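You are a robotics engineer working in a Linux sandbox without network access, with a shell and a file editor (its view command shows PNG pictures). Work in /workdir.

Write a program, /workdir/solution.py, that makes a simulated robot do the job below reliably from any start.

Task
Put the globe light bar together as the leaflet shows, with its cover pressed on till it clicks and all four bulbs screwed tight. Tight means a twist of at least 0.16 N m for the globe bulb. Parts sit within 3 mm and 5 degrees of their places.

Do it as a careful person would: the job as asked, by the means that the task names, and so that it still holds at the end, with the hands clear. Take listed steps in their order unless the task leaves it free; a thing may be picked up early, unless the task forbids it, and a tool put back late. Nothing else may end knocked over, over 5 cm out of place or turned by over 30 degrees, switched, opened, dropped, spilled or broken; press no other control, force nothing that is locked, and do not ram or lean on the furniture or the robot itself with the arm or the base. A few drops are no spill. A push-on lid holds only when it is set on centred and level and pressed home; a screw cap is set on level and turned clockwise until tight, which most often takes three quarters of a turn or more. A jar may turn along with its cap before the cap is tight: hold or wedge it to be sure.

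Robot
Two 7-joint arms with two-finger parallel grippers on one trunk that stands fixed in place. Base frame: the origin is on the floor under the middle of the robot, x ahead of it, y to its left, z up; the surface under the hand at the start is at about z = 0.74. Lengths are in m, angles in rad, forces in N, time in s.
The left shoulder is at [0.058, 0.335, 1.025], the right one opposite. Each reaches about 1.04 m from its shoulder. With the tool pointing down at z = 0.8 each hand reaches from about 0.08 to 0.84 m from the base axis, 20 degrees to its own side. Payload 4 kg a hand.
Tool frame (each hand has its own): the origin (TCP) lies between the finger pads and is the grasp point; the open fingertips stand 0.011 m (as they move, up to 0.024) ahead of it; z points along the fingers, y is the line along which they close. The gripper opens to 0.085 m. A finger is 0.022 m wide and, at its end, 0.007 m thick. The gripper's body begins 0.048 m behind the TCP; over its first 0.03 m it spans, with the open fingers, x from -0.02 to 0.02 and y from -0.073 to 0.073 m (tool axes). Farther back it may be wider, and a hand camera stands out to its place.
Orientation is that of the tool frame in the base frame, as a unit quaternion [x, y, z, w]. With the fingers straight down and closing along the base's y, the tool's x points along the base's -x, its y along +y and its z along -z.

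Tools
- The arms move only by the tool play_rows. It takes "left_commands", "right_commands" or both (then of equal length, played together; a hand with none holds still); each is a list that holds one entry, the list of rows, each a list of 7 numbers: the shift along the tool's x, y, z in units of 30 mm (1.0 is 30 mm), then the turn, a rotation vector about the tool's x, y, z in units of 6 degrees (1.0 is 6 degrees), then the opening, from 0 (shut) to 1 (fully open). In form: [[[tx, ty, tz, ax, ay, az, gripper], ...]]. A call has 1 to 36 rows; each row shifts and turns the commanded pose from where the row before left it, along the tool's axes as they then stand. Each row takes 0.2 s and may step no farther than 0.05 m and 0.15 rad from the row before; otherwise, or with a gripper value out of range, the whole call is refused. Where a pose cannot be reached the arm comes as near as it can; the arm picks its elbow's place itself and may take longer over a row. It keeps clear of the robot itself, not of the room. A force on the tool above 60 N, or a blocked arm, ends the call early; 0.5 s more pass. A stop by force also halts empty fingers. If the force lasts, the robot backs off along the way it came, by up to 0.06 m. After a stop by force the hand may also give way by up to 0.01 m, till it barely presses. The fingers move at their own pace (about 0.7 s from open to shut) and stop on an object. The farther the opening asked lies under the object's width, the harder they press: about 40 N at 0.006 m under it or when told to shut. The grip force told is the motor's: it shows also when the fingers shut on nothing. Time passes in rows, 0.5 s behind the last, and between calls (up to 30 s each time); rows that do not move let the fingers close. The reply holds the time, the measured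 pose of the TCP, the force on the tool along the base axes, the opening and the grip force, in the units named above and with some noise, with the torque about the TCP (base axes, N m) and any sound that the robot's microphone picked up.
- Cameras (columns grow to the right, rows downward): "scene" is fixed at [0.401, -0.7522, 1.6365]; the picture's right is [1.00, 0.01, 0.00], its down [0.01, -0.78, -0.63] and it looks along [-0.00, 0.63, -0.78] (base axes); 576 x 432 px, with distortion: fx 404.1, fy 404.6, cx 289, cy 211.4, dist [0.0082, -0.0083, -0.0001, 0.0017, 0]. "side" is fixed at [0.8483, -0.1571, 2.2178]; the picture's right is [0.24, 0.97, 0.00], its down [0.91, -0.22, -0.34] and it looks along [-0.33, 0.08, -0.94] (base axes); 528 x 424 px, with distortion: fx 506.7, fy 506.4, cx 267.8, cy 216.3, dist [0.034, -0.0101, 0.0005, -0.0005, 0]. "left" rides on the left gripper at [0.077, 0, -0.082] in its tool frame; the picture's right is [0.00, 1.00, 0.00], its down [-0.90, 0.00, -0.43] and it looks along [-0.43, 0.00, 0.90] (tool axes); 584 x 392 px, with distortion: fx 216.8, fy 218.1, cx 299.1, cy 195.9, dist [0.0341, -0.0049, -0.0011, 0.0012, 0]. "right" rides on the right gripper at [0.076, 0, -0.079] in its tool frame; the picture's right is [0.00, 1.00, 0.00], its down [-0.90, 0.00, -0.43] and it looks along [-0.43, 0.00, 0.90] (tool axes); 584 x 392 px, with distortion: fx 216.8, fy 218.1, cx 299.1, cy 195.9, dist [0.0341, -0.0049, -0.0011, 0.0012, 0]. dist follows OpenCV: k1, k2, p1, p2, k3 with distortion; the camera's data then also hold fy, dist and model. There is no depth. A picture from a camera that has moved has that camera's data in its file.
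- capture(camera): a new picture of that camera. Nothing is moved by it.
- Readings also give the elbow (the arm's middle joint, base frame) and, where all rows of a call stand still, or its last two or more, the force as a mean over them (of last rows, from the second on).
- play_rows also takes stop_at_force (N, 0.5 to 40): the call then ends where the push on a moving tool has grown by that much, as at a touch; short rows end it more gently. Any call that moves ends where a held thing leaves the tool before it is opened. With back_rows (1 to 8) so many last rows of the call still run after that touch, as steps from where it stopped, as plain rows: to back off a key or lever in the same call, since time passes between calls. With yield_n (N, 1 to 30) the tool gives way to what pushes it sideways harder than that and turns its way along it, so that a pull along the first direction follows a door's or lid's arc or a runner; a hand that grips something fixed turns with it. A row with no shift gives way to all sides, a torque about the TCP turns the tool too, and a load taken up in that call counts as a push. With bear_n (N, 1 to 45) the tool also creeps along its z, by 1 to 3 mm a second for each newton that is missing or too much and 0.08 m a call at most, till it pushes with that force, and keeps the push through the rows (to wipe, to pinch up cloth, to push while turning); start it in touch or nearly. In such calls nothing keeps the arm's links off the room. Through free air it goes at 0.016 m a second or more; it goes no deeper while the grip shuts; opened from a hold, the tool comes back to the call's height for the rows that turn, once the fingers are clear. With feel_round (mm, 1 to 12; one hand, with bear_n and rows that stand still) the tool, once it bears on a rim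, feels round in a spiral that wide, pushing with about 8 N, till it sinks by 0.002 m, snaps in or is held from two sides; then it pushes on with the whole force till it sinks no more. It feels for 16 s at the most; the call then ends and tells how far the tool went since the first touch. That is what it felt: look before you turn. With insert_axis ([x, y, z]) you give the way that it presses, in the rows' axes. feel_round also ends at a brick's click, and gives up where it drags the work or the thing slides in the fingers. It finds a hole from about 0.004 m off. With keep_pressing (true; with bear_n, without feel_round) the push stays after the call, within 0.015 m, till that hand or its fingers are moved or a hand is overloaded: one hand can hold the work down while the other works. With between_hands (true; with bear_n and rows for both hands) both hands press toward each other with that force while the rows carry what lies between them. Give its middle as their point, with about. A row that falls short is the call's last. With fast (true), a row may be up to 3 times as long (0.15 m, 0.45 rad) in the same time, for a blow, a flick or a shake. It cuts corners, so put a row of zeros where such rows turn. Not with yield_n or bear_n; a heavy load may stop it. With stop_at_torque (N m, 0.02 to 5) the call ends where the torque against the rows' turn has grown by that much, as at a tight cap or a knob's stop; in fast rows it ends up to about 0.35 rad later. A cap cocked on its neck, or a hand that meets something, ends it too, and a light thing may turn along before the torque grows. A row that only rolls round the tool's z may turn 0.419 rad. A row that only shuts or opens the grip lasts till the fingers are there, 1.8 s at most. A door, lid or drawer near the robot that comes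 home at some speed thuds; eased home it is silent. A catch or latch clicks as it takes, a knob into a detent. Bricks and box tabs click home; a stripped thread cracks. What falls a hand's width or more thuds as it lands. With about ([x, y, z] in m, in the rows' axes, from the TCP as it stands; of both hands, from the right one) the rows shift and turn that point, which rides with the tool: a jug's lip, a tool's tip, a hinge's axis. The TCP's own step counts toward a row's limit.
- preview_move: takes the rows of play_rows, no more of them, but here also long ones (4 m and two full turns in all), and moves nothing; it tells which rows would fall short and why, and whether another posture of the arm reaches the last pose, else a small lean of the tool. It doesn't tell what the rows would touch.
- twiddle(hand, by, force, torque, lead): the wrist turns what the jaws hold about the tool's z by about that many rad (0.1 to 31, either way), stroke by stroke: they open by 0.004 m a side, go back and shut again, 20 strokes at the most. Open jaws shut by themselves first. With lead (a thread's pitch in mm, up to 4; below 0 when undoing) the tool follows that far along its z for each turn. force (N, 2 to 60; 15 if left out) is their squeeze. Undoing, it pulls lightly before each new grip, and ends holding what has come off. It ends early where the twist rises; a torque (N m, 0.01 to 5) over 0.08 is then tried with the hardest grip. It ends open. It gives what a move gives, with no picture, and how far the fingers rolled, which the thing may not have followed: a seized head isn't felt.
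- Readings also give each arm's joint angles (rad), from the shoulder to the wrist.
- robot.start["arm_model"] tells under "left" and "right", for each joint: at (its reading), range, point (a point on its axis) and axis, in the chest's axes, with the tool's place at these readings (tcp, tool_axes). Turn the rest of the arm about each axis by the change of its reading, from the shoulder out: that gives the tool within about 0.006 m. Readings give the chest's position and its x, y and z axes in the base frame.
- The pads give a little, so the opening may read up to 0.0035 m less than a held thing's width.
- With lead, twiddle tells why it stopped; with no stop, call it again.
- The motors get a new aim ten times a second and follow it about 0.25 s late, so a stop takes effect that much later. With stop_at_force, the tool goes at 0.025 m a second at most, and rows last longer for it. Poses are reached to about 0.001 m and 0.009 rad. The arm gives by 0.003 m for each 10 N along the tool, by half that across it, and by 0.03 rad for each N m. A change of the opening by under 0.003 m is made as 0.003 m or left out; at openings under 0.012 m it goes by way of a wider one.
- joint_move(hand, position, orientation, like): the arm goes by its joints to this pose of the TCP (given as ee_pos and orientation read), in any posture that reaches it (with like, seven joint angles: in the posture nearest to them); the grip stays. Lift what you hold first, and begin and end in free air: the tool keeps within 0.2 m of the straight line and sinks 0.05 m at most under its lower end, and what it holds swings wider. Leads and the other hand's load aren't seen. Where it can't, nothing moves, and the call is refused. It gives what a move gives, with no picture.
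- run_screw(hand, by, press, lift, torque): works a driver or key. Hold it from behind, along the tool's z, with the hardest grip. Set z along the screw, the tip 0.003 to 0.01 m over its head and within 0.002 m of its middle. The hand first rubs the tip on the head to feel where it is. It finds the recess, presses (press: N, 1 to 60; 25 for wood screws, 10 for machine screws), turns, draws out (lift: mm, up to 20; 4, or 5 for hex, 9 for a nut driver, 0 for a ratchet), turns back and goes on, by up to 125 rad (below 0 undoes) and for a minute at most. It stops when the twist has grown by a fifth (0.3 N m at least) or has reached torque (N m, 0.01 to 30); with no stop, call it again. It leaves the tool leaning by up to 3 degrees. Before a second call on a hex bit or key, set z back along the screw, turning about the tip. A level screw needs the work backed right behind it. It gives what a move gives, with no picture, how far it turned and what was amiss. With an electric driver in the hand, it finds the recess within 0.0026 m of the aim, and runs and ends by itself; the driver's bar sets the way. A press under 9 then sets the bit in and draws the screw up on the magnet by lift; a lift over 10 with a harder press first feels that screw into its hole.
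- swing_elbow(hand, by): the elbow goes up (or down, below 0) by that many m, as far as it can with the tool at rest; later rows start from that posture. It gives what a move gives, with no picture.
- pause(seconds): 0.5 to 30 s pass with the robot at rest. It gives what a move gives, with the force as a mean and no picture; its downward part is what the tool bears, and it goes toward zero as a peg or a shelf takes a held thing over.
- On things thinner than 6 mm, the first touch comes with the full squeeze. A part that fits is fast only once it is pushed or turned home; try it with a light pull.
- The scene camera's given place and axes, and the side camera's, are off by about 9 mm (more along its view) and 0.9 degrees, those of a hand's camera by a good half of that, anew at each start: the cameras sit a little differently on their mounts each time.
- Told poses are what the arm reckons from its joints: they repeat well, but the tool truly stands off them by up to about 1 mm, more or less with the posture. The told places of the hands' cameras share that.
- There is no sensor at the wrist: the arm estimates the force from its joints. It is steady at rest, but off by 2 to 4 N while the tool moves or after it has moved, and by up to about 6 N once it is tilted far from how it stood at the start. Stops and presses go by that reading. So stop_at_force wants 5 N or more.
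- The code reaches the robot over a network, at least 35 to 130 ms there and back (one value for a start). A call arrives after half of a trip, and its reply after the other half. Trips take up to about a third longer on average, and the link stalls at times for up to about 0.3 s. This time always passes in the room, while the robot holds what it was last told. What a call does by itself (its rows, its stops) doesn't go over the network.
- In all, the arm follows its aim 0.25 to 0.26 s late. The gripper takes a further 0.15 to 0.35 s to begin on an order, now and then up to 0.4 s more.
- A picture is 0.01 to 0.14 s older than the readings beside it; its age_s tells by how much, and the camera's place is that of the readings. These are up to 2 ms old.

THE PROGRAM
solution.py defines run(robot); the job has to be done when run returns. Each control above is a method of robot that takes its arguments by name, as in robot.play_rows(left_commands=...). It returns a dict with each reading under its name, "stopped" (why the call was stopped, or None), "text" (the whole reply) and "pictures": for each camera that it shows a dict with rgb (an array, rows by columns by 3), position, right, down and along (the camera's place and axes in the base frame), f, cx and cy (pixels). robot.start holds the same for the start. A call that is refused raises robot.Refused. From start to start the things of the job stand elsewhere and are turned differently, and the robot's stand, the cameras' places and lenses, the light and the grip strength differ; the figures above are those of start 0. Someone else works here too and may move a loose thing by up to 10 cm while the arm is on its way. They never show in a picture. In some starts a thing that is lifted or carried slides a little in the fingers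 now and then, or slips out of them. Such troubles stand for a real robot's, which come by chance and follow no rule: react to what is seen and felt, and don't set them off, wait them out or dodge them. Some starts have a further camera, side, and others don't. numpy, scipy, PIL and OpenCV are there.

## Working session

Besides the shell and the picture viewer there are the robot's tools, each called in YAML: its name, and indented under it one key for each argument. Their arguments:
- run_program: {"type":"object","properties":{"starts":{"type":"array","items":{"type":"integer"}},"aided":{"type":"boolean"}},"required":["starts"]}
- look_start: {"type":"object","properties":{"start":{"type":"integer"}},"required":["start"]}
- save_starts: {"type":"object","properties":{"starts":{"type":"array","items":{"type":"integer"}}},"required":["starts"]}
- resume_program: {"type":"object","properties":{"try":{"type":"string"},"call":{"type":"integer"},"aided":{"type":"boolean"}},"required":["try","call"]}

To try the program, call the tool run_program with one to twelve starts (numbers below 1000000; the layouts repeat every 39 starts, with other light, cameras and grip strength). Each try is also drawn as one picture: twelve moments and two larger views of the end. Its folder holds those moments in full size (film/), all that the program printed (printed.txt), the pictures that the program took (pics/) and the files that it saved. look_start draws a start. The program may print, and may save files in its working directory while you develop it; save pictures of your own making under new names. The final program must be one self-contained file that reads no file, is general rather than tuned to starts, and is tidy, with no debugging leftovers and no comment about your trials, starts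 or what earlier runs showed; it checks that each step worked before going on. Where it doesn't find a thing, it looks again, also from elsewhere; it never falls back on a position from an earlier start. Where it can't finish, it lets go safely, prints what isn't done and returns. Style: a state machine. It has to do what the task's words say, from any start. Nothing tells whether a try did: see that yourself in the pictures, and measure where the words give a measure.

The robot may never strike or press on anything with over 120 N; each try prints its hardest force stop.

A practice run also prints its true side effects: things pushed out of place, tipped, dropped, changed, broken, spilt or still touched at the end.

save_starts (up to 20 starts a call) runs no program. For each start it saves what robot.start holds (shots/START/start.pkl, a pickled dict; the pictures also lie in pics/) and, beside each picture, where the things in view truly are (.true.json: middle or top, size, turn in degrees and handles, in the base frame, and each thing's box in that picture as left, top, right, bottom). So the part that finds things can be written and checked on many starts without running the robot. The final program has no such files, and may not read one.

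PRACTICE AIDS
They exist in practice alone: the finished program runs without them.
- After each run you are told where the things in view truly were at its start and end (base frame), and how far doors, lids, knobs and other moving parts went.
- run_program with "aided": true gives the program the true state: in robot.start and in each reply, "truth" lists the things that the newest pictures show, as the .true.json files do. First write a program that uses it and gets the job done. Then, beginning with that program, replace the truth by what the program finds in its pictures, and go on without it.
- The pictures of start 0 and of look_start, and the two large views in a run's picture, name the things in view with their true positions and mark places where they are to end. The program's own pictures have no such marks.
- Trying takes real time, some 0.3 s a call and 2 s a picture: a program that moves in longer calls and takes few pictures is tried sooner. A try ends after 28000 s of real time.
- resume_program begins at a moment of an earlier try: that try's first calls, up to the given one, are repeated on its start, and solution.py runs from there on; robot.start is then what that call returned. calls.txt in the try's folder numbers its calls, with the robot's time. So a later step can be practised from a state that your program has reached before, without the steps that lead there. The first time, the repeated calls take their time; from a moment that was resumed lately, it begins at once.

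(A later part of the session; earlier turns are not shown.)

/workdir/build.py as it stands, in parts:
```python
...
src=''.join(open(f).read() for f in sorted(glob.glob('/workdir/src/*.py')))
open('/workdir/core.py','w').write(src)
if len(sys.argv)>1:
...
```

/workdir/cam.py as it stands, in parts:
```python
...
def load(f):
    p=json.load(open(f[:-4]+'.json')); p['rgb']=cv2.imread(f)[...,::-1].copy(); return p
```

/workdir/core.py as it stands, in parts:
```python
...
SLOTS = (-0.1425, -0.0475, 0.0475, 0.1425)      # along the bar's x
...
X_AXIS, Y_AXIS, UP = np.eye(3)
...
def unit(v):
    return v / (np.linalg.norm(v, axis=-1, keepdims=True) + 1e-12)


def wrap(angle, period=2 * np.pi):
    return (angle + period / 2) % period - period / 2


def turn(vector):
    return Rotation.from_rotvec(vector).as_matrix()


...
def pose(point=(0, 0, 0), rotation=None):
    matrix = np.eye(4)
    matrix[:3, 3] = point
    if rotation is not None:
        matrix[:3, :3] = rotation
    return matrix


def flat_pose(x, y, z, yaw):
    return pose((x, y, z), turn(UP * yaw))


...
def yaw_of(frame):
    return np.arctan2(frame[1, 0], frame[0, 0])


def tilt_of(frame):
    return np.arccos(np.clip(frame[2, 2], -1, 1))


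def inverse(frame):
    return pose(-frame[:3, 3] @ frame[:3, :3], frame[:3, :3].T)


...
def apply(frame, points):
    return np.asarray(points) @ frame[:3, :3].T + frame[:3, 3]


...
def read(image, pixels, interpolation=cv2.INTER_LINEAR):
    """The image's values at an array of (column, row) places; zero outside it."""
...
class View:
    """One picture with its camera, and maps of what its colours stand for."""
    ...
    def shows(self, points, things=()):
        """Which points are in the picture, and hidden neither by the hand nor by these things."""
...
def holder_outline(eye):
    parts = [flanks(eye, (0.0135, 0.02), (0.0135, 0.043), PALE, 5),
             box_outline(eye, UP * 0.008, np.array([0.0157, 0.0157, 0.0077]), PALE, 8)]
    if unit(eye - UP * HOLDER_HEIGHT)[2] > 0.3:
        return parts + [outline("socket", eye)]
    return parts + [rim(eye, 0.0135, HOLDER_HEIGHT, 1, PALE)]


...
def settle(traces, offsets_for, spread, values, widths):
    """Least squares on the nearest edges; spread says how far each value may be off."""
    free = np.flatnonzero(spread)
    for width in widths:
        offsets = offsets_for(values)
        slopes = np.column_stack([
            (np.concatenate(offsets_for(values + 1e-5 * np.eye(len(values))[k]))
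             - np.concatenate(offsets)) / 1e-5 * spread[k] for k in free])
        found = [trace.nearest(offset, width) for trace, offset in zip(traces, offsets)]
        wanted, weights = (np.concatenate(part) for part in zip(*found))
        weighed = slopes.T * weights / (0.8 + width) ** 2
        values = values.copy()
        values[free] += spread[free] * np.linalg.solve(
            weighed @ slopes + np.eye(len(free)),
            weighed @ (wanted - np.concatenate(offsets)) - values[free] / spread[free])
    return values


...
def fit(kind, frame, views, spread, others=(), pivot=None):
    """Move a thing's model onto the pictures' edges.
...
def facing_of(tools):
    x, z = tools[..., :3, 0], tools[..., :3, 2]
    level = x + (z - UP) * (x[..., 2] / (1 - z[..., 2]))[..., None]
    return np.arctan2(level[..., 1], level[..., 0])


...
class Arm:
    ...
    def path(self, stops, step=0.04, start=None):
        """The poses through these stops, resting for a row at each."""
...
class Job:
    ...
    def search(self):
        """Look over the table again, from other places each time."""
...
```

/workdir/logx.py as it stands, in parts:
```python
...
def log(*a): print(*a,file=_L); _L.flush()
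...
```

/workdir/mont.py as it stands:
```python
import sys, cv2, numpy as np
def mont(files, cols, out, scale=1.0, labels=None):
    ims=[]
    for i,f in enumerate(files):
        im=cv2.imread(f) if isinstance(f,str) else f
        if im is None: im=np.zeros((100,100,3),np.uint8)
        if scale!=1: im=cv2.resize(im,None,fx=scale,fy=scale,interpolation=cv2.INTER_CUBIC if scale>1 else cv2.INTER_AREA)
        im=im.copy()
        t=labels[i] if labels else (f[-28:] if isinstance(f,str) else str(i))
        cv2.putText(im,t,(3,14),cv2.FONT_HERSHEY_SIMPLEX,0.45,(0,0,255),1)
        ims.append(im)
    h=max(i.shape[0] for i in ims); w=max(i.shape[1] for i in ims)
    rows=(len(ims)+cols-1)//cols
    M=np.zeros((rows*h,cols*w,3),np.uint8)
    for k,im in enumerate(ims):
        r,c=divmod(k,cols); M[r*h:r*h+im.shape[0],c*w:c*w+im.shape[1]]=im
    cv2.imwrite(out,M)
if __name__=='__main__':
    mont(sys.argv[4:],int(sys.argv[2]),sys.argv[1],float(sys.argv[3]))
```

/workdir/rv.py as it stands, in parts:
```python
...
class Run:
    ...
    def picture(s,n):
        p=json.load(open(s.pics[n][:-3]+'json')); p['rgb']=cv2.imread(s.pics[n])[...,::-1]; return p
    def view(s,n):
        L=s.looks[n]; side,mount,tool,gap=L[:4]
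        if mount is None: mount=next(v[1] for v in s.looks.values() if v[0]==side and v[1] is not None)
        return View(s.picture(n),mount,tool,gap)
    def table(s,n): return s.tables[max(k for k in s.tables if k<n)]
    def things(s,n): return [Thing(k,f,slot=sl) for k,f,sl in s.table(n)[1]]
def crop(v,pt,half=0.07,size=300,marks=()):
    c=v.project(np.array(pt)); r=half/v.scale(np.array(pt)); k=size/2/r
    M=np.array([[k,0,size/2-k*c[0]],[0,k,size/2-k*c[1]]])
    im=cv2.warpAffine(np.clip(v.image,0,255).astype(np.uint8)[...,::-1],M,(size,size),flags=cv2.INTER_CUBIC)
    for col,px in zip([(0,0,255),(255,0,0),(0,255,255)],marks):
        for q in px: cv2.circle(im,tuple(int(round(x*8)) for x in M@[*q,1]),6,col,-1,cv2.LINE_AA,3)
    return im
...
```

```bash
cd /workdir && awk '/== press #153/,/== reach #161/' runs/019_start21/log.txt | cut -c1-260; awk '/== reach #363/,/== finish/' runs/019_start21/log.txt | cut -c1-330 | tail -42 | head -32; grep -h "heard" runs/*/log.txt | grep -o "heard[^|]*" | sed 's/[0-9.]\+/N/g' | sort | uniq -c
```

```text
== press #153 real 285
   #154 l play20 t258 3.1s 356.8 377.5 1040.3 f-114 t0 F [-0.2, -0.6, -0.9] gap 63.2 J [0.007, 1.258, 2.15]   
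   #155 l play2 t259 0.6s 361.1 380.6 1040.6 f-114 t0 F [-0.8, -1.6, -1.0] gap 63.2 J [0.002, 1.264, 2.164]   
   #156 r play18 t263 3.0s 587.3 -49.7 842.1 f88 t0 F [-0.8, -0.1, 2.7] gap 0.0 J [0.403, 1.141, 0.798]   
   #157 r play2 t264 0.8s 587.5 -49.4 817.0 f88 t0 F [-1.3, 0.0, 1.7] gap 0.0 J [0.412, 1.077, 0.791]   
   #158 r play13 t268 2.8s 587.8 -49.0 788.0 f88 t0 F [-1.2, -0.9, 2.8] gap 0.0 J [0.424, 1.021, 0.78] {'stop_at_force': 8.0}  STOP:stopped in row 13 (right hand): the force on the tool changed by as much as was asked; the commanded pose now 
   #159 r play6 t269 2.1s 587.7 -49.3 786.5 f88 t0 F [-4.9, -5.2, 19.4] gap 0.0 J [0.426, 1.016, 0.778] {'bear_n': 20} heard: snap 
   #160 r play3 t271 1.1s 586.7 -49.6 831.8 f88 t0 F [-1.3, -2.3, 1.0] gap 0.0 J [0.401, 1.1, 0.785]   
== choose #160 real 298
   loose: b 622 -498; b 693 -27; s 515 -379; s 663 68; s 467 -499; b 421 277; s 529 414; b 752 -69
   #161 preview 0.2s every row is in reach
== reach #161 real 299 right sleeve 466.9 -498.7 740.0 y0.0 t0.0 slot 3 cost 1.2 goal 589.1 -191.9 763.0 y30.1 t0.0
   #368 r play2 t873 0.8s 725.8 -71.8 805.7 f-46 t34 F [0.4, -1.8, 1.4] gap 62.4 J [0.216, 1.019, -1.506]   
   #369 r play9 t875 1.5s 725.3 -72.0 770.0 f-46 t34 F [0.1, -1.2, 0.9] gap 62.4 J [0.213, 0.969, -1.538] {'stop_at_force': 8.0}  
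   #370 r play1 t877 1.7s 725.1 -71.9 770.3 f-46 t34 F [0.1, -1.2, 1.0] gap 49.6 J [0.211, 0.969, -1.536]   
== carry #370 real 816
   #371 r play5 t879 1.5s 724.9 -70.9 830.6 f-46 t34 F [-0.7, -1.4, 0.4] gap 49.6 J [0.215, 1.058, -1.485]   
   #372 capture right
      fit look_at_load bulb q0.53 n59 d 0.7 -0.8 0.1 r [ 0.   0.  -1.2]
      fit look_at_load bulb q0.56 n58 d 1.0 -0.5 0.6 r [ 0.1  0.2 -2.6]
      truth-est bulb -0.4 -1.8 -1.0 tilt 69 est 69 yaw -22.0 est 26.1
   #373 r play16 t883 3.6s 589.4 -5.5 913.6 f-62 t35 F [0.4, 2.3, 2.2] gap 49.6 J [-0.536, 1.403, -1.227]   
== insert #373 real 822
   #374 r play2 t884 0.9s 588.9 -4.5 914.0 f-62 t35 F [-0.2, -0.3, 1.8] gap 49.6 J [-0.538, 1.412, -1.232]   
   #375 capture right
      fit look_at_load bulb q0.45 n59 d -0.1 -0.2 -0.1 r [ 0.   0.  -0.1]
      fit look_at_load bulb q0.51 n59 d -1.3 -0.5 0.5 r [-0.  -0.6 -0. ]
      truth-est bulb -1.3 -0.6 -1.0 tilt 3 est 0 yaw -53.0 est -14.9
      fit seat_in socket q0.88 n64 d -0.4 0.9 -0.0 r [-0.  0. -0.]
   #376 r play3 t885 1.3s 590.2 -4.7 866.0 f-62 t35 F [-1.1, 0.8, 2.2] gap 49.6 J [-0.543, 1.328, -1.176]   
   #377 r play4 t887 1.3s 590.6 -4.8 849.7 f-62 t35 F [-2.0, -0.1, 1.2] gap 49.6 J [-0.545, 1.302, -1.161]   
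   #378 r play8 t889 3.2s 591.3 -3.8 835.8 f-62 t35 F [-0.1, 2.0, 4.1] gap 49.6 J [-0.543, 1.281, -1.15] {'stop_at_force': 8.0} heard: pop STOP:stopped in row 8 (right hand): the force on the tool changed by as much as was asked; the commanded pose now l
   #379 r play1 t890 1.1s 589.9 -4.5 835.7 f-62 t35 F [0.9, 0.7, 2.5] gap 57.2 J [-0.543, 1.276, -1.147]   
   #380 r play5 t892 1.0s 590.3 -4.3 916.0 f-62 t35 F [-0.6, 2.4, 1.4] gap 57.2 J [-0.534, 1.419, -1.239]   
== check #380 real 831
   #381 capture right
      fit shows_seated bulb q0.70 n62 d 0.5 0.4 0.9 r [-0.  0.  0.]
== choose #381 real 832
   loose: 
== tighten #381 real 832
   #382 r play7 t894 1.3s 589.5 -1.8 884.9 f-45 t0 F [0.9, -1.0, 1.1] gap 68.4 J [-0.113, 1.269, -1.274]   
   #383 capture right
      fit tighten bulb q0.66 n48 d 0.0 -0.3 0.2 r [-0.  0. -0.]
   #384 r play8 t896 1.6s 587.9 -2.2 834.9 f-45 t0 F [-0.5, -0.8, 1.0] gap 68.4 J [-0.12, 1.127, -1.267]   
      1 heard: pop STOP:stopped in row N (right hand): the force on the tool changed by as much as was asked; the commanded pose now l
      5 heard: snap
     19 heard: snap 
      3 heard: thud
      1 heard: thud, thud 
```

```bash
cd /workdir && awk '/== look_round #141/,/== press #146/' runs/019_start19/log.txt | cut -c1-200; echo; awk '/== reach #75/,/== reach #142/' runs/019_start16/log.txt | grep -v "play[0-9]* t.*gap [0-9.]* J [^{]*$" | cut -c1-150; echo;  awk '/== reach #152/,/== reach #248/' runs/019_start20/log.txt | grep -v "play[0-9]* t.*gap [0-9.]* J [^{]*$" | cut -c1-150
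```

```text
== look_round #141 real 253
   #142 r play3 t224 0.6s 647.3 12.6 929.3 f88 t9 F [-1.2, 0.1, 1.9] gap 68.5 J [0.194, 1.389, 0.948]   
   #143 r play3 t225 0.7s 647.9 13.9 940.0 f88 t0 F [-1.4, 0.9, 1.8] gap 85.1 J [0.274, 1.641, 0.929]   
   #144 capture right
      fit find_cover cover q0.79 n219 d 0.9 1.0 0.0 r [0.  0.  0.3]
      fit shows_seated cover q0.41 n180 d 0.1 -1.5 1.0 r [0.1 0.1 0. ]
   #145 r play13 t230 2.2s 647.5 13.6 939.8 f2 t0 F [-1.1, -0.2, 2.0] gap 85.1 J [0.099, 1.639, -0.525]   
   #146 capture right
      fit find_cover cover q0.83 n463 d 0.7 1.0 0.0 r [0.  0.  0.3]
      fit shows_seated cover q0.55 n233 d -0.3 -1.0 0.4 r [0.1 0.  0.1]
== choose #146 real 260
   loose: b 442 -148; s 449 52; b 422 239; s 371 12; s 668 465; s 366 435; b 369 356; c 646 14
== press #146 real 260

== reach #75 real 154 right holder 471.0 -417.4 740.0 y8.1 t0.0 slot 3 cost 1.6 goal 538.2 -193.0 744.0 y-0.1 t0.0
   #77 capture right
   #79 capture right
== grip #79 real 159
   #81 r play9 t141 1.3s 470.8 -416.6 785.6 f99 t0 F [-0.9, 0.4, 1.2] gap 39.2 J [0.454, 0.623, 1.515] {'stop_at_force': 8.0}  
== carry #82 real 162
   #84 capture right
      fit look_at_load holder q0.83 n78 d 0.1 -0.1 0.0 r [ 0.  -0.2 -0.5]
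      fit look_at_load holder q0.86 n77 d -0.1 -0.0 -0.2 r [ 0.  -0.8 -0.9]
      truth-est holder -0.3 2.2 -0.6 tilt 0 est 0 yaw -170.0 est 8.5
== insert #85 real 169
   #87 capture right
      fit look_at_load holder q0.76 n78 d 0.1 0.3 -0.0 r [ 0.  -0.1 -0.2]
      fit look_at_load holder q0.78 n78 d 0.2 0.3 -0.6 r [-0.  -0.7 -0.2]
      truth-est holder -0.1 2.1 0.1 tilt 0 est 0 yaw -179.0 est -0.2
      fit seat_in bar q0.83 n125 d -0.3 -0.1 -0.0 r [-0.  -0.   0.1]
   #92 r play10 t156 1.7s 538.5 -195.1 805.5 f89 t1 F [-0.5, 0.2, 0.4] gap 26.8 J [0.37, 0.824, 0.986] {'stop_at_force': 8.0}  STOP:stopped in row 5 (
   #95 r play10 t160 1.5s 538.6 -194.9 805.4 f90 t0 F [-0.2, -0.7, 0.0] gap 26.8 J [0.375, 0.808, 0.979] {'stop_at_force': 8.0}  STOP:stopped in row 4
   #100 r play10 t167 3.5s 538.7 -194.0 805.4 f90 t1 F [-1.2, 0.0, 1.5] gap 26.8 J [0.37, 0.813, 0.986] {'stop_at_force': 8.0}  STOP:stopped in row 4 
   #103 capture right
      fit look_at_load holder q0.71 n78 d 0.2 -0.0 0.0 r [ 0.  -0.1 -1.1]
      fit look_at_load holder q0.75 n78 d 0.1 0.0 -0.5 r [ 0.1 -0.8 -1.9]
      truth-est holder -0.4 1.9 -0.2 tilt 0 est 0 yaw -175.0 est 1.1
      fit seat_in bar q0.81 n128 d -0.0 -0.0 0.0 r [-0.  -0.   0.1]
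   #108 r play10 t177 1.7s 538.3 -194.5 804.5 f88 t1 F [-0.5, -0.1, 0.9] gap 26.8 J [0.363, 0.812, 0.969] {'stop_at_force': 8.0}  STOP:stopped in row 
   #112 r play10 t182 1.8s 539.7 -194.7 806.0 f88 t1 F [-0.2, -1.6, 2.4] gap 26.8 J [0.367, 0.808, 0.97] {'stop_at_force': 8.0}  STOP:stopped in row 5
   #116 r play10 t188 1.7s 537.9 -194.3 804.5 f88 t1 F [-0.7, -1.1, 2.0] gap 26.8 J [0.368, 0.799, 0.965] {'stop_at_force': 8.0}  STOP:stopped in row 
   #119 capture right
      fit look_at_load holder q0.72 n78 d -0.0 0.1 -0.0 r [ 0.  -0.1 -0.5]
      fit look_at_load holder q0.74 n78 d -0.2 0.2 -0.4 r [-0.  -0.7 -0.9]
      truth-est holder 0.1 1.6 -0.7 tilt 0 est 0 yaw -176.0 est 0.4
      fit seat_in bar q0.83 n128 d -0.1 -0.2 -0.0 r [-0.  -0.   0.1]
   #122 r play10 t195 1.7s 538.9 -196.7 805.9 f89 t1 F [-0.1, -1.0, 1.3] gap 26.8 J [0.368, 0.81, 0.991] {'stop_at_force': 8.0}  STOP:stopped in row 5
   #127 r play10 t202 2.2s 538.2 -194.2 804.4 f87 t0 F [0.2, -0.3, 0.9] gap 26.8 J [0.363, 0.798, 0.935] {'stop_at_force': 8.0}  STOP:stopped in row 5
   #131 r play10 t207 1.8s 538.3 -194.5 804.9 f89 t0 F [0.2, -1.4, 0.8] gap 26.8 J [0.372, 0.805, 0.979] {'stop_at_force': 8.0}  STOP:stopped in row 5
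   #134 capture right
      fit look_at_load holder q0.71 n78 d 0.1 -0.2 0.0 r [ 0.  -0.1 -0.4]
      fit look_at_load holder q0.76 n78 d -0.4 -0.1 0.0 r [-0.  -1.1 -1.2]
      truth-est holder -0.8 1.1 -0.3 tilt 1 est 0 yaw -177.0 est 0.5
      fit seat_in bar q0.84 n126 d -0.1 -0.2 0.0 r [-0. -0.  0.]
   #138 r play10 t216 3.1s 538.3 -194.6 789.9 f86 t1 F [-1.0, -0.2, 2.6] gap 26.8 J [0.365, 0.778, 0.934] {'stop_at_force': 8.0}  STOP:stopped in row 
== check #140 real 255
   #141 capture right
      fit shows_seated holder q0.67 n112 d -0.1 -0.2 -0.1 r [-0. -0.  0.]
== choose #141 real 256
   loose: c 437 -24; b 618 107; b 598 -190; b 702 -396; s 714 143; s 509 -511; b 489 216; s 354 223; h 789 -463; s 381 -465
   #142 preview 0.4s every row is in reach
== reach #142 real 257 right holder 789.1 -462.7 740.0 y63.7 t0.0 slot 2 cost 2.8 goal 539.0 -99.9 744.0 y89.9 t0.0

== reach #152 real 271 left holder 900.1 315.3 740.0 y64.1 t0.0 slot 2 cost 5.5 goal 688.4 2.6 744.0 y-0.0 t0.0
   #154 capture left
   #156 capture left
== grip #156 real 275
   #158 l play9 t265 1.3s 896.1 313.6 783.9 f3 t23 F [-1.5, 0.9, 0.1] gap 39.2 J [-0.632, 1.019, 0.072] {'stop_at_force': 8.0}  
== carry #159 real 279
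   #161 capture left
      fit look_at_load holder q0.57 n70 d 0.4 0.0 -0.0 r [-0.   0.1 -0.3]
      fit look_at_load holder q0.58 n70 d 0.9 0.2 -0.8 r [-0.  -0.1 -0.5]
      truth-est holder 0.1 0.2 0.0 tilt 0 est 0 yaw 153.0 est 63.3
== insert #162 real 287
   #164 capture left
      fit look_at_load holder q0.27 n65 d 0.1 -0.2 -0.0 r [-0. -0.  0.]
      fit look_at_load holder q0.61 n63 d -4.7 -0.2 0.7 r [0.1 1.3 1.1]
      truth-est holder 0.3 -1.5 1.4 tilt 5 est 1 yaw 85.0 est -1.1
      fit seat_in bar q0.64 n83 d 0.5 -0.1 0.1 r [-0.  0.  0.]
   #167 l play10 t278 1.7s 689.2 1.0 805.5 f-59 t22 F [-1.1, 0.3, 2.2] gap 26.9 J [-0.618, 0.803, 1.025] {'stop_at_force': 8.0}  STOP:stopped in row 5
   #170 l play10 t282 1.9s 687.6 1.9 804.7 f-59 t22 F [-0.7, -1.2, 0.1] gap 26.9 J [-0.609, 0.799, 1.031] {'stop_at_force': 8.0}  STOP:stopped in row 
   #173 l play10 t286 1.8s 689.3 0.4 805.6 f-59 t22 F [-1.3, -0.5, 0.8] gap 26.9 J [-0.606, 0.794, 1.031] {'stop_at_force': 8.0}  STOP:stopped in row 
   #176 capture left
      fit look_at_load holder q0.62 n63 d -0.0 0.1 0.1 r [0.  0.  0.2]
      fit look_at_load holder q0.64 n63 d -0.8 -0.2 1.0 r [0.1 0.2 0.8]
      truth-est holder 0.5 -1.5 1.3 tilt 4 est 0 yaw 86.0 est -0.2
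      fit seat_in bar q0.60 n81 d 0.7 -0.2 0.1 r [-0.  0.  0.]
   #181 l play10 t296 1.6s 689.4 0.4 805.7 f-59 t22 F [-2.1, -0.3, 1.0] gap 26.9 J [-0.595, 0.805, 1.021] {'stop_at_force': 8.0}  STOP:stopped in row 
   #186 l play10 t303 1.8s 687.6 0.2 804.8 f-59 t21 F [-2.6, 0.1, -0.4] gap 26.9 J [-0.579, 0.789, 1.005] {'stop_at_force': 8.0}  STOP:stopped in row 
   #190 l play10 t309 1.7s 690.6 1.3 805.5 f-59 t22 F [-2.7, -1.0, -0.1] gap 26.9 J [-0.565, 0.798, 1.005] {'stop_at_force': 8.0}  STOP:stopped in row
   #193 capture left
      fit look_at_load holder q0.61 n62 d -0.1 -0.4 0.1 r [0.  0.  0.3]
      fit look_at_load holder q0.65 n62 d -0.7 -0.6 1.0 r [-0.   0.3  0.9]
      truth-est holder 1.1 -1.8 0.8 tilt 4 est 0 yaw 87.0 est -0.1
      fit seat_in bar q0.62 n79 d 0.5 -0.0 0.1 r [-0.  0.  0.]
   #196 l play10 t316 1.8s 687.8 2.5 804.2 f-57 t22 F [-2.6, -0.9, 0.8] gap 26.9 J [-0.548, 0.771, 0.956] {'stop_at_force': 8.0}  STOP:stopped in row 
   #199 l play10 t320 1.7s 690.5 -0.9 805.5 f-60 t22 F [-1.7, -0.1, 1.2] gap 26.9 J [-0.531, 0.789, 0.995] {'stop_at_force': 8.0}  STOP:stopped in row
   #203 l play10 t326 2.0s 688.4 0.8 804.8 f-57 t21 F [-2.4, -1.7, -0.1] gap 26.9 J [-0.525, 0.773, 0.937] {'stop_at_force': 8.0}  STOP:stopped in row
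   #206 capture left
      fit look_at_load holder q0.61 n63 d 0.3 0.0 0.1 r [0.  0.  0.2]
      fit look_at_load holder q0.64 n63 d -0.4 -0.2 1.1 r [0.  0.2 0.7]
      truth-est holder 0.9 -1.4 1.6 tilt 4 est 0 yaw 87.0 est -0.2
      fit seat_in bar q0.61 n79 d 0.5 -0.1 0.1 r [-0.  0.  0.]
   #209 l play10 t333 1.6s 689.3 0.7 805.5 f-59 t21 F [-1.2, -0.6, 1.3] gap 26.9 J [-0.494, 0.799, 0.965] {'stop_at_force': 8.0}  STOP:stopped in row 
   #213 l play10 t338 1.8s 688.2 3.0 805.0 f-58 t21 F [-0.9, -0.9, 0.2] gap 26.9 J [-0.49, 0.766, 0.944] {'stop_at_force': 8.0}  STOP:stopped in row 6
   #217 l play10 t344 1.7s 687.9 -0.0 804.5 f-58 t22 F [-0.3, -1.0, 1.3] gap 26.9 J [-0.48, 0.764, 0.934] {'stop_at_force': 8.0}  STOP:stopped in row 
== take_back #218 real 369
== put_down #220 real 375
   #221 capture left
      fit look_at_load holder q0.62 n62 d -0.1 -0.2 -0.0 r [0.  0.  0.3]
      fit look_at_load holder q0.63 n62 d 0.3 -0.2 0.2 r [-0.   0.6  0.4]
      truth-est holder 0.8 -2.2 1.7 tilt 4 est 0 yaw 87.0 est -0.3
   #223 l play9 t355 2.6s 523.7 322.6 786.4 f-58 t22 F [-0.1, -1.2, 0.7] gap 26.9 J [-0.672, 0.478, 1.831] {'stop_at_force': 6.0}  STOP:stopped in row
   #226 capture left
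== choose #226 real 383
   loose: c 613 79; b 603 505; s 755 214; b 523 584; s 643 -292; b 550 -285; s 574 -376; s 592 390; h 524 321
   #227 preview 0.3s every row is in reach
== reach #227 real 383 left holder 524.1 321.1 740.0 y-4.3 t0.0 slot 2 cost 0.8 goal 688.4 2.6 744.0 y-90.0 t0.0
   #229 capture left
   #231 capture left
== grip #231 real 388
   #233 l play9 t367 1.4s 522.2 319.5 784.7 f27 t11 F [-0.6, 0.2, 0.9] gap 38.7 J [-0.592, 0.41, 0.005] {'stop_at_force': 8.0}  
== carry #234 real 392
   #236 capture left
      fit look_at_load holder q0.69 n64 d 0.2 -0.0 -0.0 r [ 0.  -0.1  0.2]
      fit look_at_load holder q0.71 n64 d 0.4 -0.1 -0.7 r [-0.  -0.6  0.3]
      truth-est holder -1.2 0.1 -0.5 tilt 0 est 0 yaw 86.0 est -3.2
== insert #237 real 400
   #239 capture left
      fit look_at_load holder q0.71 n64 d -0.3 0.1 -0.0 r [ 0. -0. -0.]
      fit look_at_load holder q0.72 n64 d -0.6 0.1 0.2 r [ 0.1 -0.2 -0.1]
      truth-est holder -0.7 0.7 -0.9 tilt 0 est 0 yaw 0.0 est -90.0
      fit seat_in bar q0.69 n99 d -0.2 0.1 0.1 r [ 0. -0. -0.]
   #244 l play10 t383 3.3s 687.4 4.6 789.3 f-60 t12 F [-2.5, -2.0, 1.2] gap 26.9 J [-0.337, 1.005, 0.799] {'stop_at_force': 8.0}  STOP:stopped in row 
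== check #246 real 413
   #247 capture left
      fit shows_seated holder q0.55 n111 d -0.5 -0.2 -0.2 r [ 0. -0.  0.]
== choose #247 real 414
   loose: c 613 79; b 603 505; s 755 214; b 523 584; s 643 -292; b 550 -285; s 574 -376; s 593 390
   #248 preview 0.4s every row is in reach
== reach #248 real 415 left cover 612.7 78.9 740.0 y92.1 t0.0 slot 0 cost 2.7 goal 688.5 50.1 742.0 y-90.0 t0.0
```

```bash
cd /workdir && cat > t_v.py <<'E'
from rv import *
ims=[];lab=[]
for d,ns in (('019_start16',(84,87,103,119,134)),('019_start20',(161,164,176,206,239))):
    r=Run(d)
    for n in ns:
        v=r.view(n); p=apply(v.tool,(0,0,.03)); ims.append(crop(v,p,.035,300)); lab.append('%s %d'%(d[9:],n))
    for n in ns:
        im=cv2.imread(f'runs/{d}/ov_{n:03d}_holder_look_at_load_4.jpg'); ims.append(cv2.resize(im,(300,300))); lab.append('')
mont(ims,5,'v/m2.png',1,lab)
E
python3 t_v.py
```

```text
(no output)
```

View /workdir/v/m2.png

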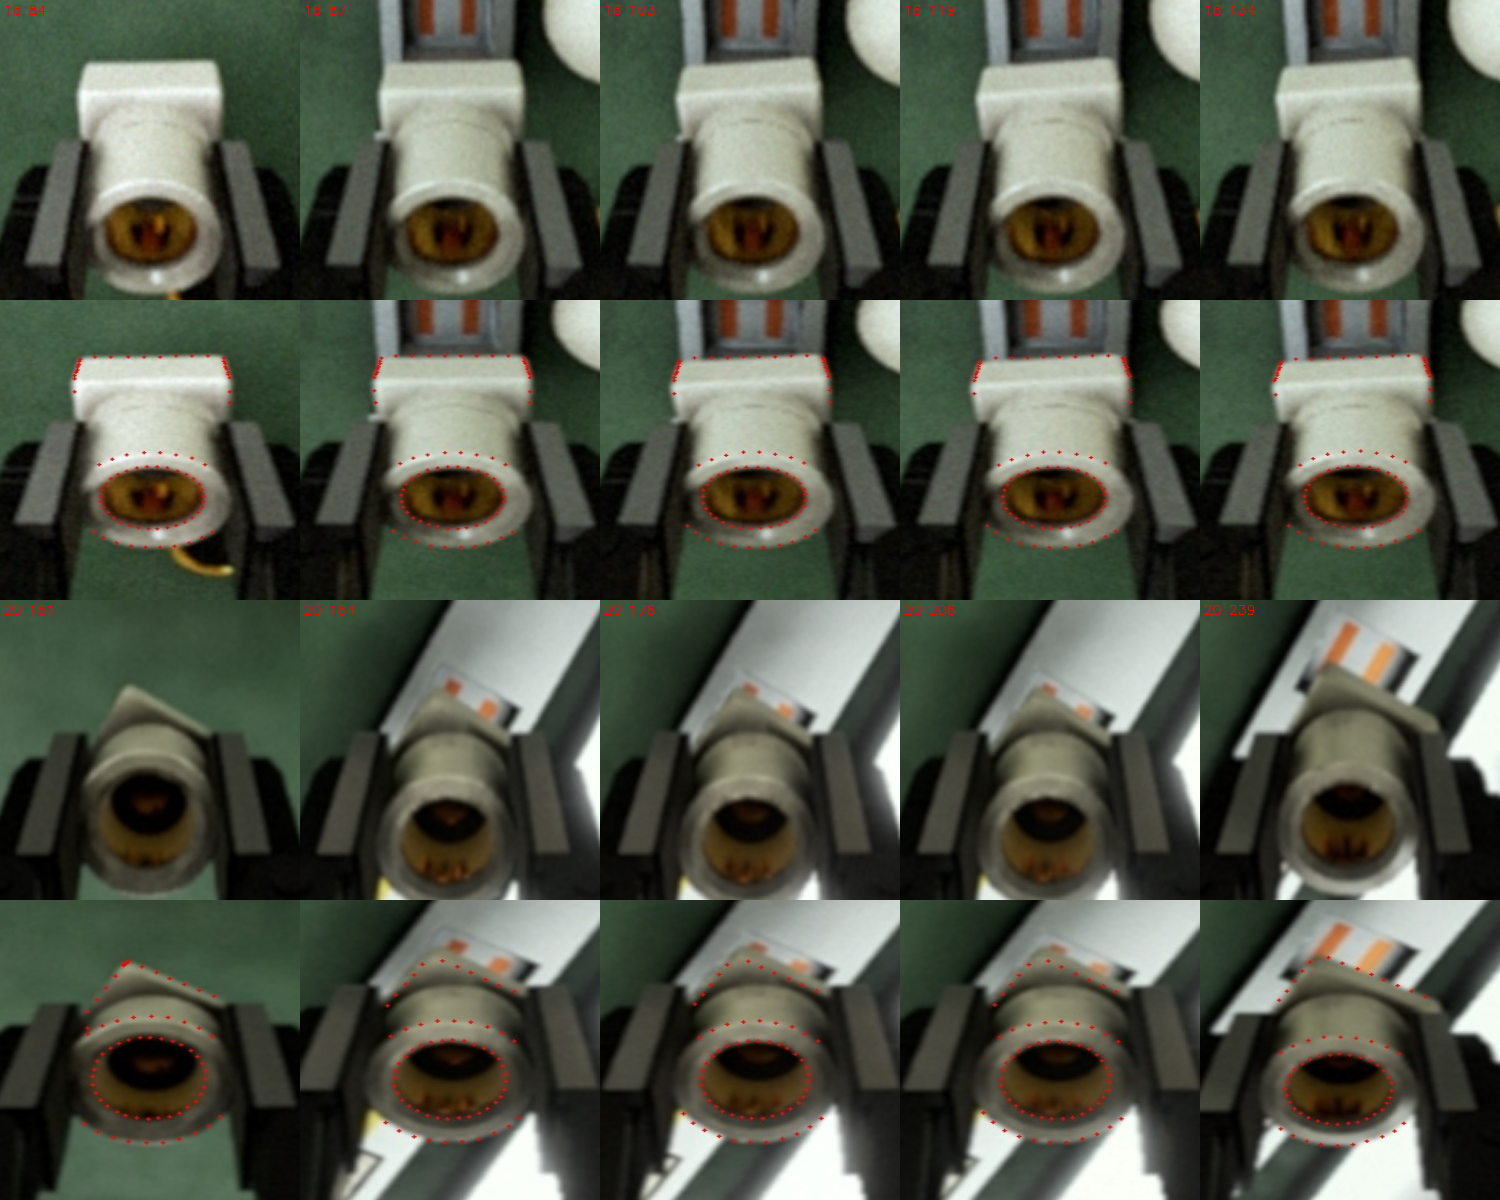

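```bash
cd /workdir && cat t_hand.py | head -30; cat > t_err.py <<'E'
from rv import *
rows=[]
for d in sorted(glob.glob('runs/01[69]*')):
    if d.endswith('start3'): continue
    r=Run(d); L=open(d+'/log.txt').read().split('\n== '); out=[]
    for b in L:
        if not b.startswith('insert') or 'truth-est holder' not in b: continue
        n=int(re.search(r'#(\d+) capture',b).group(1)); side,_,tool,_=r.looks[n][:4]
        e=np.array(re.search(r'truth-est holder (\S+) (\S+) (\S+)',b).groups(),float)
        s=np.array(re.search(r'seat_in bar \S+ \S+ d (\S+) (\S+) (\S+)',b).groups(),float)
        th=r.things(n); bar=th[0].frame; slot=r.table(n)[2][3]
        seat=apply(bar,np.array([SLOTS[slot],0,0])+s/1e3); true=np.array([np.round((bar[0,3]-.038)/.05)*.05+.038,np.round(bar[1,3]/.05)*.05-SLOTS[slot],.74])
        es=1e3*(true-seat); f=facing_of(tool); R=turn(UP*f); rel=(e-es)@R
        yt,ye=map(float,re.search(r'yaw (\S+) est (\S+)',b).groups())
        k=b.count('stop_at_force'); out.append('%s x%+.1f y%+.1f z%+.1f w%+.0f t%d v%d'%(side[0],rel[0],rel[1],e[2],wrap(yt-ye,90),np.degrees(np.arccos(-tool[2,2])),k)); rows.append((*rel[:2],e[2],wrap(yt-ye,90),k,*(e@R)[:2],*(es@R)[:2]))
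    print(d[5:],' | '.join(out))
A=np.array(rows); print(A.mean(0).round(2),A.std(0).round(2)); print('first ok',np.abs(A[A[:,4]==1]).mean(0).round(2),'else',np.abs(A[A[:,4]>1]).mean(0).round(2),(A[:,4]>1).mean())
E
python3 t_err.py
```

```text
# in-hand fits from disturbed priors
from rv import *
import core16,os
if not os.path.exists('v/hand.pkl'):
    C=[]
    for d in sorted(glob.glob('runs/016*')):
        r=Run(d); L=open(d+'/log.txt').read().split('\n')
        for i,l in enumerate(L):
            if 'truth-est' in l:
                n=int(L[i-3].split()[0][1:]); k=l.split()[1]
                later=[t for kk,t in sorted(r.tables.items()) if kk>=n][0]
                T=r.extra[n]; T=T['things'] if isinstance(T,dict) else T
                f=r.looks[n][2]@inverse(later[2][2]); c=apply(f,UP*{'holder':.022,'cover':.0105,'sleeve':.013,'bulb':-.0135}[k])
                t=min((t for t in T if k in t['name']),key=lambda t:np.linalg.norm(t['centre']-c))
                C.append((d,n,k,f,np.array(t['centre']),t['tilt']))
    pickle.dump(C,open('v/hand.pkl','wb'))
C=pickle.load(open('v/hand.pkl','rb')); R={}
def view(d,n):
    if d not in R: R[d]=Run(d)
    return R[d].view(n)
if __name__=='__main__':
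  for kind in sys.argv[1:]:
    for name,M in (('old',core16),('new',core)):
        rng=np.random.default_rng(1); E=[]
        for d,n,k,f,c,tilt in C:
            if k!=kind: continue
            v=view(d,n); pivot=v.tool@pose(UP*KINDS[k].behind); spin={"holder": 0.03, "cover": 0.006, "sleeve": 0.0, "bulb": 0.03}[k]
            a=M.fit(k,f,[v],(0.001,0.0007,0.0004,0.004,0.008,spin),pivot=pivot)
            an=rng.uniform(0,2*np.pi); g=pivot@twist(np.array([.004*np.cos(an),0,.004*np.sin(an),0,rng.uniform(-.07,.07),0]))@inverse(pivot)@f
            b0=M.fit(k,g,[v],(0.001,0.0007,0.0004,0.004,0.008,spin),pivot=pivot)
016_start10 r x+0.8 y-0.4 z-0.5 w-0 t0 v2 | r x+1.0 y-0.1 z+0.3 w-1 t0 v1 | l x+0.9 y+0.2 z-0.5 w-0 t0 v1 | l x+0.6 y-0.2 z-0.7 w+2 t23 v2
016_start11 r x-0.3 y+0.1 z+0.1 w-1 t0 v1 | r x+0.6 y+0.0 z+0.1 w+0 t0 v2 | r x-0.6 y+0.2 z-1.1 w+1 t23 v1 | l x+0.8 y+0.7 z-0.5 w+0 t0 v1
016_start12 
016_start13 l x+0.2 y+0.1 z-0.5 w+0 t0 v1 | l x+0.3 y-0.2 z-0.1 w+0 t0 v1 | r x-0.1 y-0.1 z+0.0 w+0 t0 v1 | r x-0.3 y+0.2 z-0.7 w-0 t0 v1
016_start14 l x+0.3 y+0.3 z-0.3 w+0 t0 v1 | r x+0.2 y+0.5 z+0.5 w-1 t0 v1 | r x+0.9 y+0.7 z+0.7 w+0 t0 v1 | r x-0.7 y+0.6 z-0.7 w-2 t11 v2
016_start15 l x-0.2 y+1.0 z-0.2 w+0 t0 v1 | l x-0.0 y+0.5 z-0.0 w-2 t0 v1 | r x+0.1 y-0.4 z-0.4 w-1 t0 v1 | r x+0.5 y+0.3 z-0.6 w-0 t0 v1
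016_start4 l x+0.9 y+0.3 z+0.0 w+1 t0 v4 | l x+0.6 y+0.5 z+0.2 w-0 t0 v1 | r x-0.3 y-0.3 z-0.7 w-0 t0 v1
016_start5 l x+0.2 y+0.3 z-0.3 w-0 t0 v1 | l x-0.6 y-0.3 z-0.3 w-1 t11 v1 | l x-0.3 y-0.3 z-0.5 w+0 t11 v1 | l x+0.1 y+0.2 z+0.1 w+1 t34 v1
016_start6 l x+0.7 y+0.5 z+0.5 w-0 t0 v1 | l x+0.6 y-0.4 z+0.2 w-1 t0 v1 | r x+0.7 y-0.2 z+0.4 w+5 t0 v10 | r x-0.3 y+0.8 z-0.7 w-0 t0 v1
016_start8 r x+0.6 y+0.3 z-0.6 w-1 t0 v2 | r x+0.4 y+0.1 z-0.4 w+1 t11 v1 | l x-1.2 y-0.1 z-1.0 w+0 t0 v3 | l x-0.3 y+0.2 z-0.2 w-1 t11 v4
016_start9 l x-0.1 y+0.4 z-1.1 w-0 t0 v1 | l x-0.2 y+0.0 z-0.5 w-1 t0 v1 | r x-0.1 y+0.2 z-0.1 w-0 t0 v1 | r x-0.3 y+0.4 z-1.0 w+0 t0 v1
019_start11 r x-1.4 y+0.3 z-1.2 w-1 t0 v1 | r x+0.2 y+0.2 z-0.4 w-0 t0 v1 | r x-0.7 y+0.4 z-1.0 w-1 t11 v1 | l x+0.9 y+0.2 z+0.0 w+0 t0 v1
019_start12 l x+0.4 y-0.4 z+0.1 w+0 t0 v1 | l x-0.4 y-0.2 z-0.1 w+0 t0 v1 | r x+0.3 y-0.4 z-0.4 w-1 t0 v2 | r x-0.3 y-0.8 z-0.5 w+0 t11 v1
019_start13 l x+0.2 y-0.3 z-0.2 w+1 t0 v1 | l x-0.5 y-0.2 z+0.0 w+1 t0 v1 | r x+0.6 y+0.4 z+0.1 w+0 t0 v1 | r x-0.5 y+0.1 z-0.1 w+0 t0 v1
019_start15 l x+0.4 y+0.4 z-0.3 w+0 t0 v1 | l x+0.5 y+0.1 z-0.4 w+0 t0 v2 | r x+0.2 y-0.3 z-0.2 w-0 t0 v1 | r x-0.0 y-0.1 z-0.8 w-1 t0 v2
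019_start16 l x+0.2 y+0.4 z+0.0 w+0 t0 v1 | l x+0.1 y-0.0 z+0.3 w-2 t0 v2 | r x+0.0 y-0.7 z+0.1 w+1 t0 v10
019_start17 l x+0.7 y+0.1 z-0.5 w+0 t0 v1 | r x+0.2 y-0.3 z-0.2 w+0 t1 v1 | r x+0.2 y-0.1 z-0.4 w+1 t0 v1 | l x+0.7 y+0.2 z+0.3 w+0 t0 v1
019_start18 l x+0.2 y-0.3 z+0.2 w-0 t0 v1 | r x-0.7 y+0.1 z-0.2 w-2 t0 v1 | r x-0.2 y-0.6 z-0.1 w+0 t0 v2
019_start19 l x+0.4 y+0.1 z-0.3 w-0 t0 v1 | l x-0.1 y+0.2 z-0.6 w+0 t0 v1 | r x-1.1 y-0.4 z-0.1 w+0 t0 v1 | r x+0.8 y-0.2 z+0.8 w+0 t0 v1
019_start20 l x-0.5 y+0.1 z-0.7 w-0 t0 v1 | l x-0.5 y+0.4 z-0.2 w-1 t0 v2 | r x+0.1 y+0.4 z-0.4 w+0 t0 v1 | l x+2.0 y-0.4 z+1.4 w-4 t22 v12 | l x-0.9 y+0.3 z-0.9 w+0 t11 v1
019_start21 l x+0.7 y-0.2 z+0.3 w-0 t0 v1 | r x+0.3 y+0.1 z-0.9 w+0 t0 v1 | r x-0.3 y-0.1 z-0.9 w-0 t0 v1 | l x+0.2 y+0.0 z-0.5 w-0 t11 v1
019_start4 l x+0.3 y-0.2 z-0.2 w+0 t0 v2 | l x+0.7 y+0.3 z-0.7 w-2 t0 v1 | r x+0.3 y+0.3 z-0.5 w-1 t0 v1 | r x-0.9 y-0.2 z-1.0 w+0 t8 v1
[ 0.11  0.06 -0.27 -0.17  1.6   0.24  0.05  0.13 -0.01] [0.57 0.34 0.47 0.98 1.87 0.98 0.94 0.98 0.99]
first ok [0.44 0.3  0.43 0.45 1.   0.74 0.7  0.68 0.63] else [0.58 0.29 0.45 1.27 3.72 0.99 0.77 0.85 0.87] 0.21951219512195122
```

```bash
cd /workdir && cat > t_yaw.py <<'E'
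from rv import *
import os,importlib
if not os.path.exists('v/hold.pkl'):
    C=[]
    for d in sorted(glob.glob('runs/01[69]*')):
        r=Run(d); L=open(d+'/log.txt').read().split('\n')
        for i,l in enumerate(L):
            if 'truth-est holder' in l:
                n=int(L[i-3].split()[0][1:]); later=[t for kk,t in sorted(r.tables.items()) if kk>=n][0]
                T=r.extra[n]; T=T['things'] if isinstance(T,dict) else T
                f=r.looks[n][2]@inverse(later[2][2]); c=apply(f,UP*.022)
                t=min((t for t in T if 'holder' in t['name']),key=lambda t:np.linalg.norm(t['centre']-c))
                if t['tilt']<2: C.append((d,n,f,t['yaw'],r.picture(n),r.looks[n][1:4]))
    pickle.dump(C,open('v/hold.pkl','wb'))
C=pickle.load(open('v/hold.pkl','rb'))
def test(M,fn,name):
    rng=np.random.default_rng(1); E=[]
    for k,(d,n,f,yaw,pic,lk) in enumerate(C):
        v=V.get((M,k)) or V.setdefault((M,k),M.View(pic,*lk)); pivot=v.tool@pose(UP*.011); e=[]
        f=f@flat_pose(0,0,0,wrap(np.radians(yaw)-yaw_of(f),np.pi/2))
        for off in (0,rng.choice([-1,1])*.07):
            g=fn(M,f@flat_pose(0,0,0,off),v,pivot); e.append(abs(np.degrees(wrap(yaw_of(g.frame)-yaw_of(f),np.pi/2))))
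        E.append((*e,g.quality,np.degrees(tilt_of(g.frame))))
    E=np.array(E); print('%-14s'%name,len(E),*[np.percentile(E[:,j],[50,75,90,97,100] if j!=2 else [0,5,50]).round(2) for j in range(4)]); return E
V={}
def firm(spin): return lambda M,f,v,p:M.fit('holder',f,[v],(0.001,0.0007,0.0004,0.004,0.008,spin),pivot=p)
if __name__=='__main__':
  for m in sys.argv[1:]:
    M=importlib.import_module(m)
    for s in (.03,.06,.1): test(M,firm(s),m+' %.2f'%s)
E
cp core.py c_a.py; python3 - <<'E'
s=open('/workdir/core.py').read()
open('/workdir/c_b.py','w').write(s.replace("PALE, 8)]\n    if unit(eye - UP * HOLDER","PALE, 16)]\n    if unit(eye - UP * HOLDER"))
open('/workdir/c_c.py','w').write(s.replace("/ (0.8 + width) ** 2","/ (0.1 + width) ** 2"))
E
time python3 t_yaw.py c_a c_b c_c
```

```text
bash:  6402 Killed                     python3 t_yaw.py c_a c_b c_c

real	4m50.071s
user	0m25.720s
sys	0m47.770s
```

```bash
cd /workdir && free -m | head -2; ls -la v/hold.pkl; sed -i 's/v=V.get((M,k)) or V.setdefault((M,k),M.View(pic,\*lk))/v=M.View(pic,*lk)/' t_yaw.py; time timeout 500 python3 t_yaw.py c_a c_b c_c
```

```text
               total        used        free      shared  buff/cache   available
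Mem:            3984         257        3820          13          61        3727
-rw-r--r-- 1 agent agent 127881559 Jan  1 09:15 v/hold.pkl
c_a 0.03       186 [0.12 0.21 0.42 0.59 0.74] [3.57 3.67 3.83 3.91 4.12] [0.5  0.64 0.77] [0.27 0.35 0.47 0.58 0.92]
c_a 0.06       186 [0.24 0.43 0.73 1.04 1.59] [1.89 2.49 3.21 3.54 5.03] [0.51 0.66 0.8 ] [0.29 0.4  0.49 0.64 0.93]
c_a 0.10       186 [0.31 0.59 1.03 1.42 2.65] [0.73 1.37 2.25 2.88 6.41] [0.48 0.67 0.81] [0.31 0.42 0.6  0.89 1.24]
c_b 0.03       186 [0.17 0.29 0.48 0.71 0.95] [2.92 3.14 3.55 3.81 4.29] [0.44 0.63 0.77] [0.29 0.37 0.47 0.61 0.94]
c_b 0.06       186 [0.27 0.47 0.8  1.14 1.98] [0.93 1.47 2.17 2.98 5.38] [0.44 0.65 0.83] [0.32 0.44 0.58 0.82 1.04]
c_b 0.10       186 [0.31 0.56 1.07 1.52 2.66] [0.48 0.91 1.48 2.34 6.34] [0.45 0.67 0.83] [0.34 0.46 0.66 1.06 1.42]
c_c 0.03       186 [0.22 0.4  0.61 0.89 1.24] [2.32 2.74 3.32 3.76 4.41] [0.51 0.66 0.8 ] [0.35 0.46 0.57 0.72 0.98]
c_c 0.06       186 [0.31 0.59 0.92 1.36 2.36] [0.64 1.23 2.05 2.78 6.5 ] [0.5  0.68 0.82] [0.39 0.51 0.62 0.91 1.31]
c_c 0.10       186 [0.34 0.64 1.15 1.81 3.13] [0.43 0.98 1.56 2.37 6.56] [0.5  0.69 0.82] [0.4  0.54 0.67 1.05 1.48]
real	1m10.577s
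user	1m7.972s
sys	0m0.364s
```

```bash
cd /workdir && grep -h "loose:" runs/019_start16/log.txt | tail -3 | cut -c1-200; grep -h "loose:\|== reach" runs/019_start18/log.txt | tail -16 | cut -c1-200; cat > t_v.py <<'E'
from rv import *
ims=[];lab=[]
for d,p,n0 in (('019_start16',(.806,-.408,.755),152),('019_start18',(.63,.134,.757),62),('019_start18',(.63,.134,.757),180)):
    r=Run(d); k=0
    for n in r.looks:
        if n<n0 or k>=5: continue
        v=r.view(n)
        if np.linalg.norm(v.eye-p)>.36 or not v.shows(np.array([p]))[0]: continue
        ims.append(crop(v,p,.09,300)); lab.append('%s %d'%(d[9:],n)); k+=1
        T=r.extra[n]; T=T['things'] if isinstance(T,dict) else T
        if k==1: print([(t['centre'],t['tilt'],t['yaw']) for t in T if np.linalg.norm(np.array(t['centre'])-p)<.03])
mont(ims,5,'v/m2.png',1,lab)
E
python3 t_v.py
```

```text
   loose: c 437 -24; b 617 107; b 598 -190; b 702 -396; s 714 143; s 509 -511; b 490 216; s 354 223; s 381 -465; h~ 795 -429
   loose: c 437 -24; b 619 106; b 598 -190; b 701 -396; s 714 143; s 510 -510; b 490 216; s 354 223; s 381 -465; h~ 795 -430
   loose: c 437 -24; b 619 106; b 598 -190; b 703 -395; s 714 142; s 509 -510; b 490 216; s 354 223; s 381 -465; h~ 796 -429
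   loose: c 448 -133; s 722 -238; s 426 -416; b 700 -102; s 511 190; b 687 -527; s 600 275; b 770 303; b 482 307; h~ 647 120
== reach #183 real 373 left holder 647.1 120.2 757.4 y-37.9 t95.1 slot None cost 3.6 goal 444.9 141.5 757.4 y7.1 t95.1
   loose: c 448 -133; s 722 -238; s 426 -416; b 700 -102; s 511 190; b 687 -527; s 600 275; b 770 304; b 482 307
   loose: c 448 -133; s 722 -238; s 426 -416; b 700 -102; s 511 190; b 687 -527; s 600 275; b 770 304; b 482 307; h~ 645 118
== reach #193 real 390 left holder 644.9 118.1 757.4 y-44.0 t95.1 slot None cost 6.3 goal 443.3 147.5 757.4 y23.5 t95.1
   loose: c 448 -133; s 722 -238; s 426 -416; b 700 -102; s 511 190; b 687 -527; s 601 275; b 770 303; b 482 307
   loose: c 448 -133; s 722 -238; s 426 -416; b 700 -102; s 511 190; b 687 -527; s 600 275; b 770 303; b 482 307; h~ 646 120
== reach #203 real 413 left holder 646.4 119.6 757.4 y-40.7 t95.1 slot None cost 6.1 goal 445.0 140.4 757.4 y4.3 t95.1
   loose: c 448 -133; s 722 -238; s 426 -416; b 700 -102; s 511 190; b 687 -527; s 600 275; b 770 303; b 482 307
   loose: c 448 -133; s 721 -238; s 426 -416; b 700 -102; s 511 190; b 687 -525; s 600 275; b 770 303; b 482 307
   loose: c 448 -133; s 722 -239; s 426 -416; b 700 -103; s 511 190; b 686 -527; s 600 275; b 769 303; b 482 308; h~ 646 119
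== reach #255 real 542 left holder 645.7 118.8 757.4 y-40.6 t95.1 slot None cost 5.6 goal 445.0 140.4 757.4 y4.4 t95.1
   loose: c 448 -133; s 722 -239; s 426 -416; b 700 -103; s 511 190; b 686 -527; s 600 275; b 770 304; b 482 308
   loose: c 448 -133; s 722 -239; s 426 -416; b 700 -103; s 511 190; b 686 -527; s 600 275; b 770 304; b 482 308; h~ 646 120
== reach #265 real 566 left holder 646.3 119.7 757.4 y-40.3 t95.1 slot None cost 5.9 goal 445.0 140.6 757.4 y4.7 t95.1
   loose: c 448 -133; s 722 -239; s 426 -416; b 700 -103; s 511 190; b 686 -527; s 600 275; b 770 304; b 482 308
[([0.806, -0.408, 0.755], 95, 58.0)]
[([0.63, 0.134, 0.757], 101, 53.0)]
[([0.63, 0.134, 0.757], 101, 53.0)]
```

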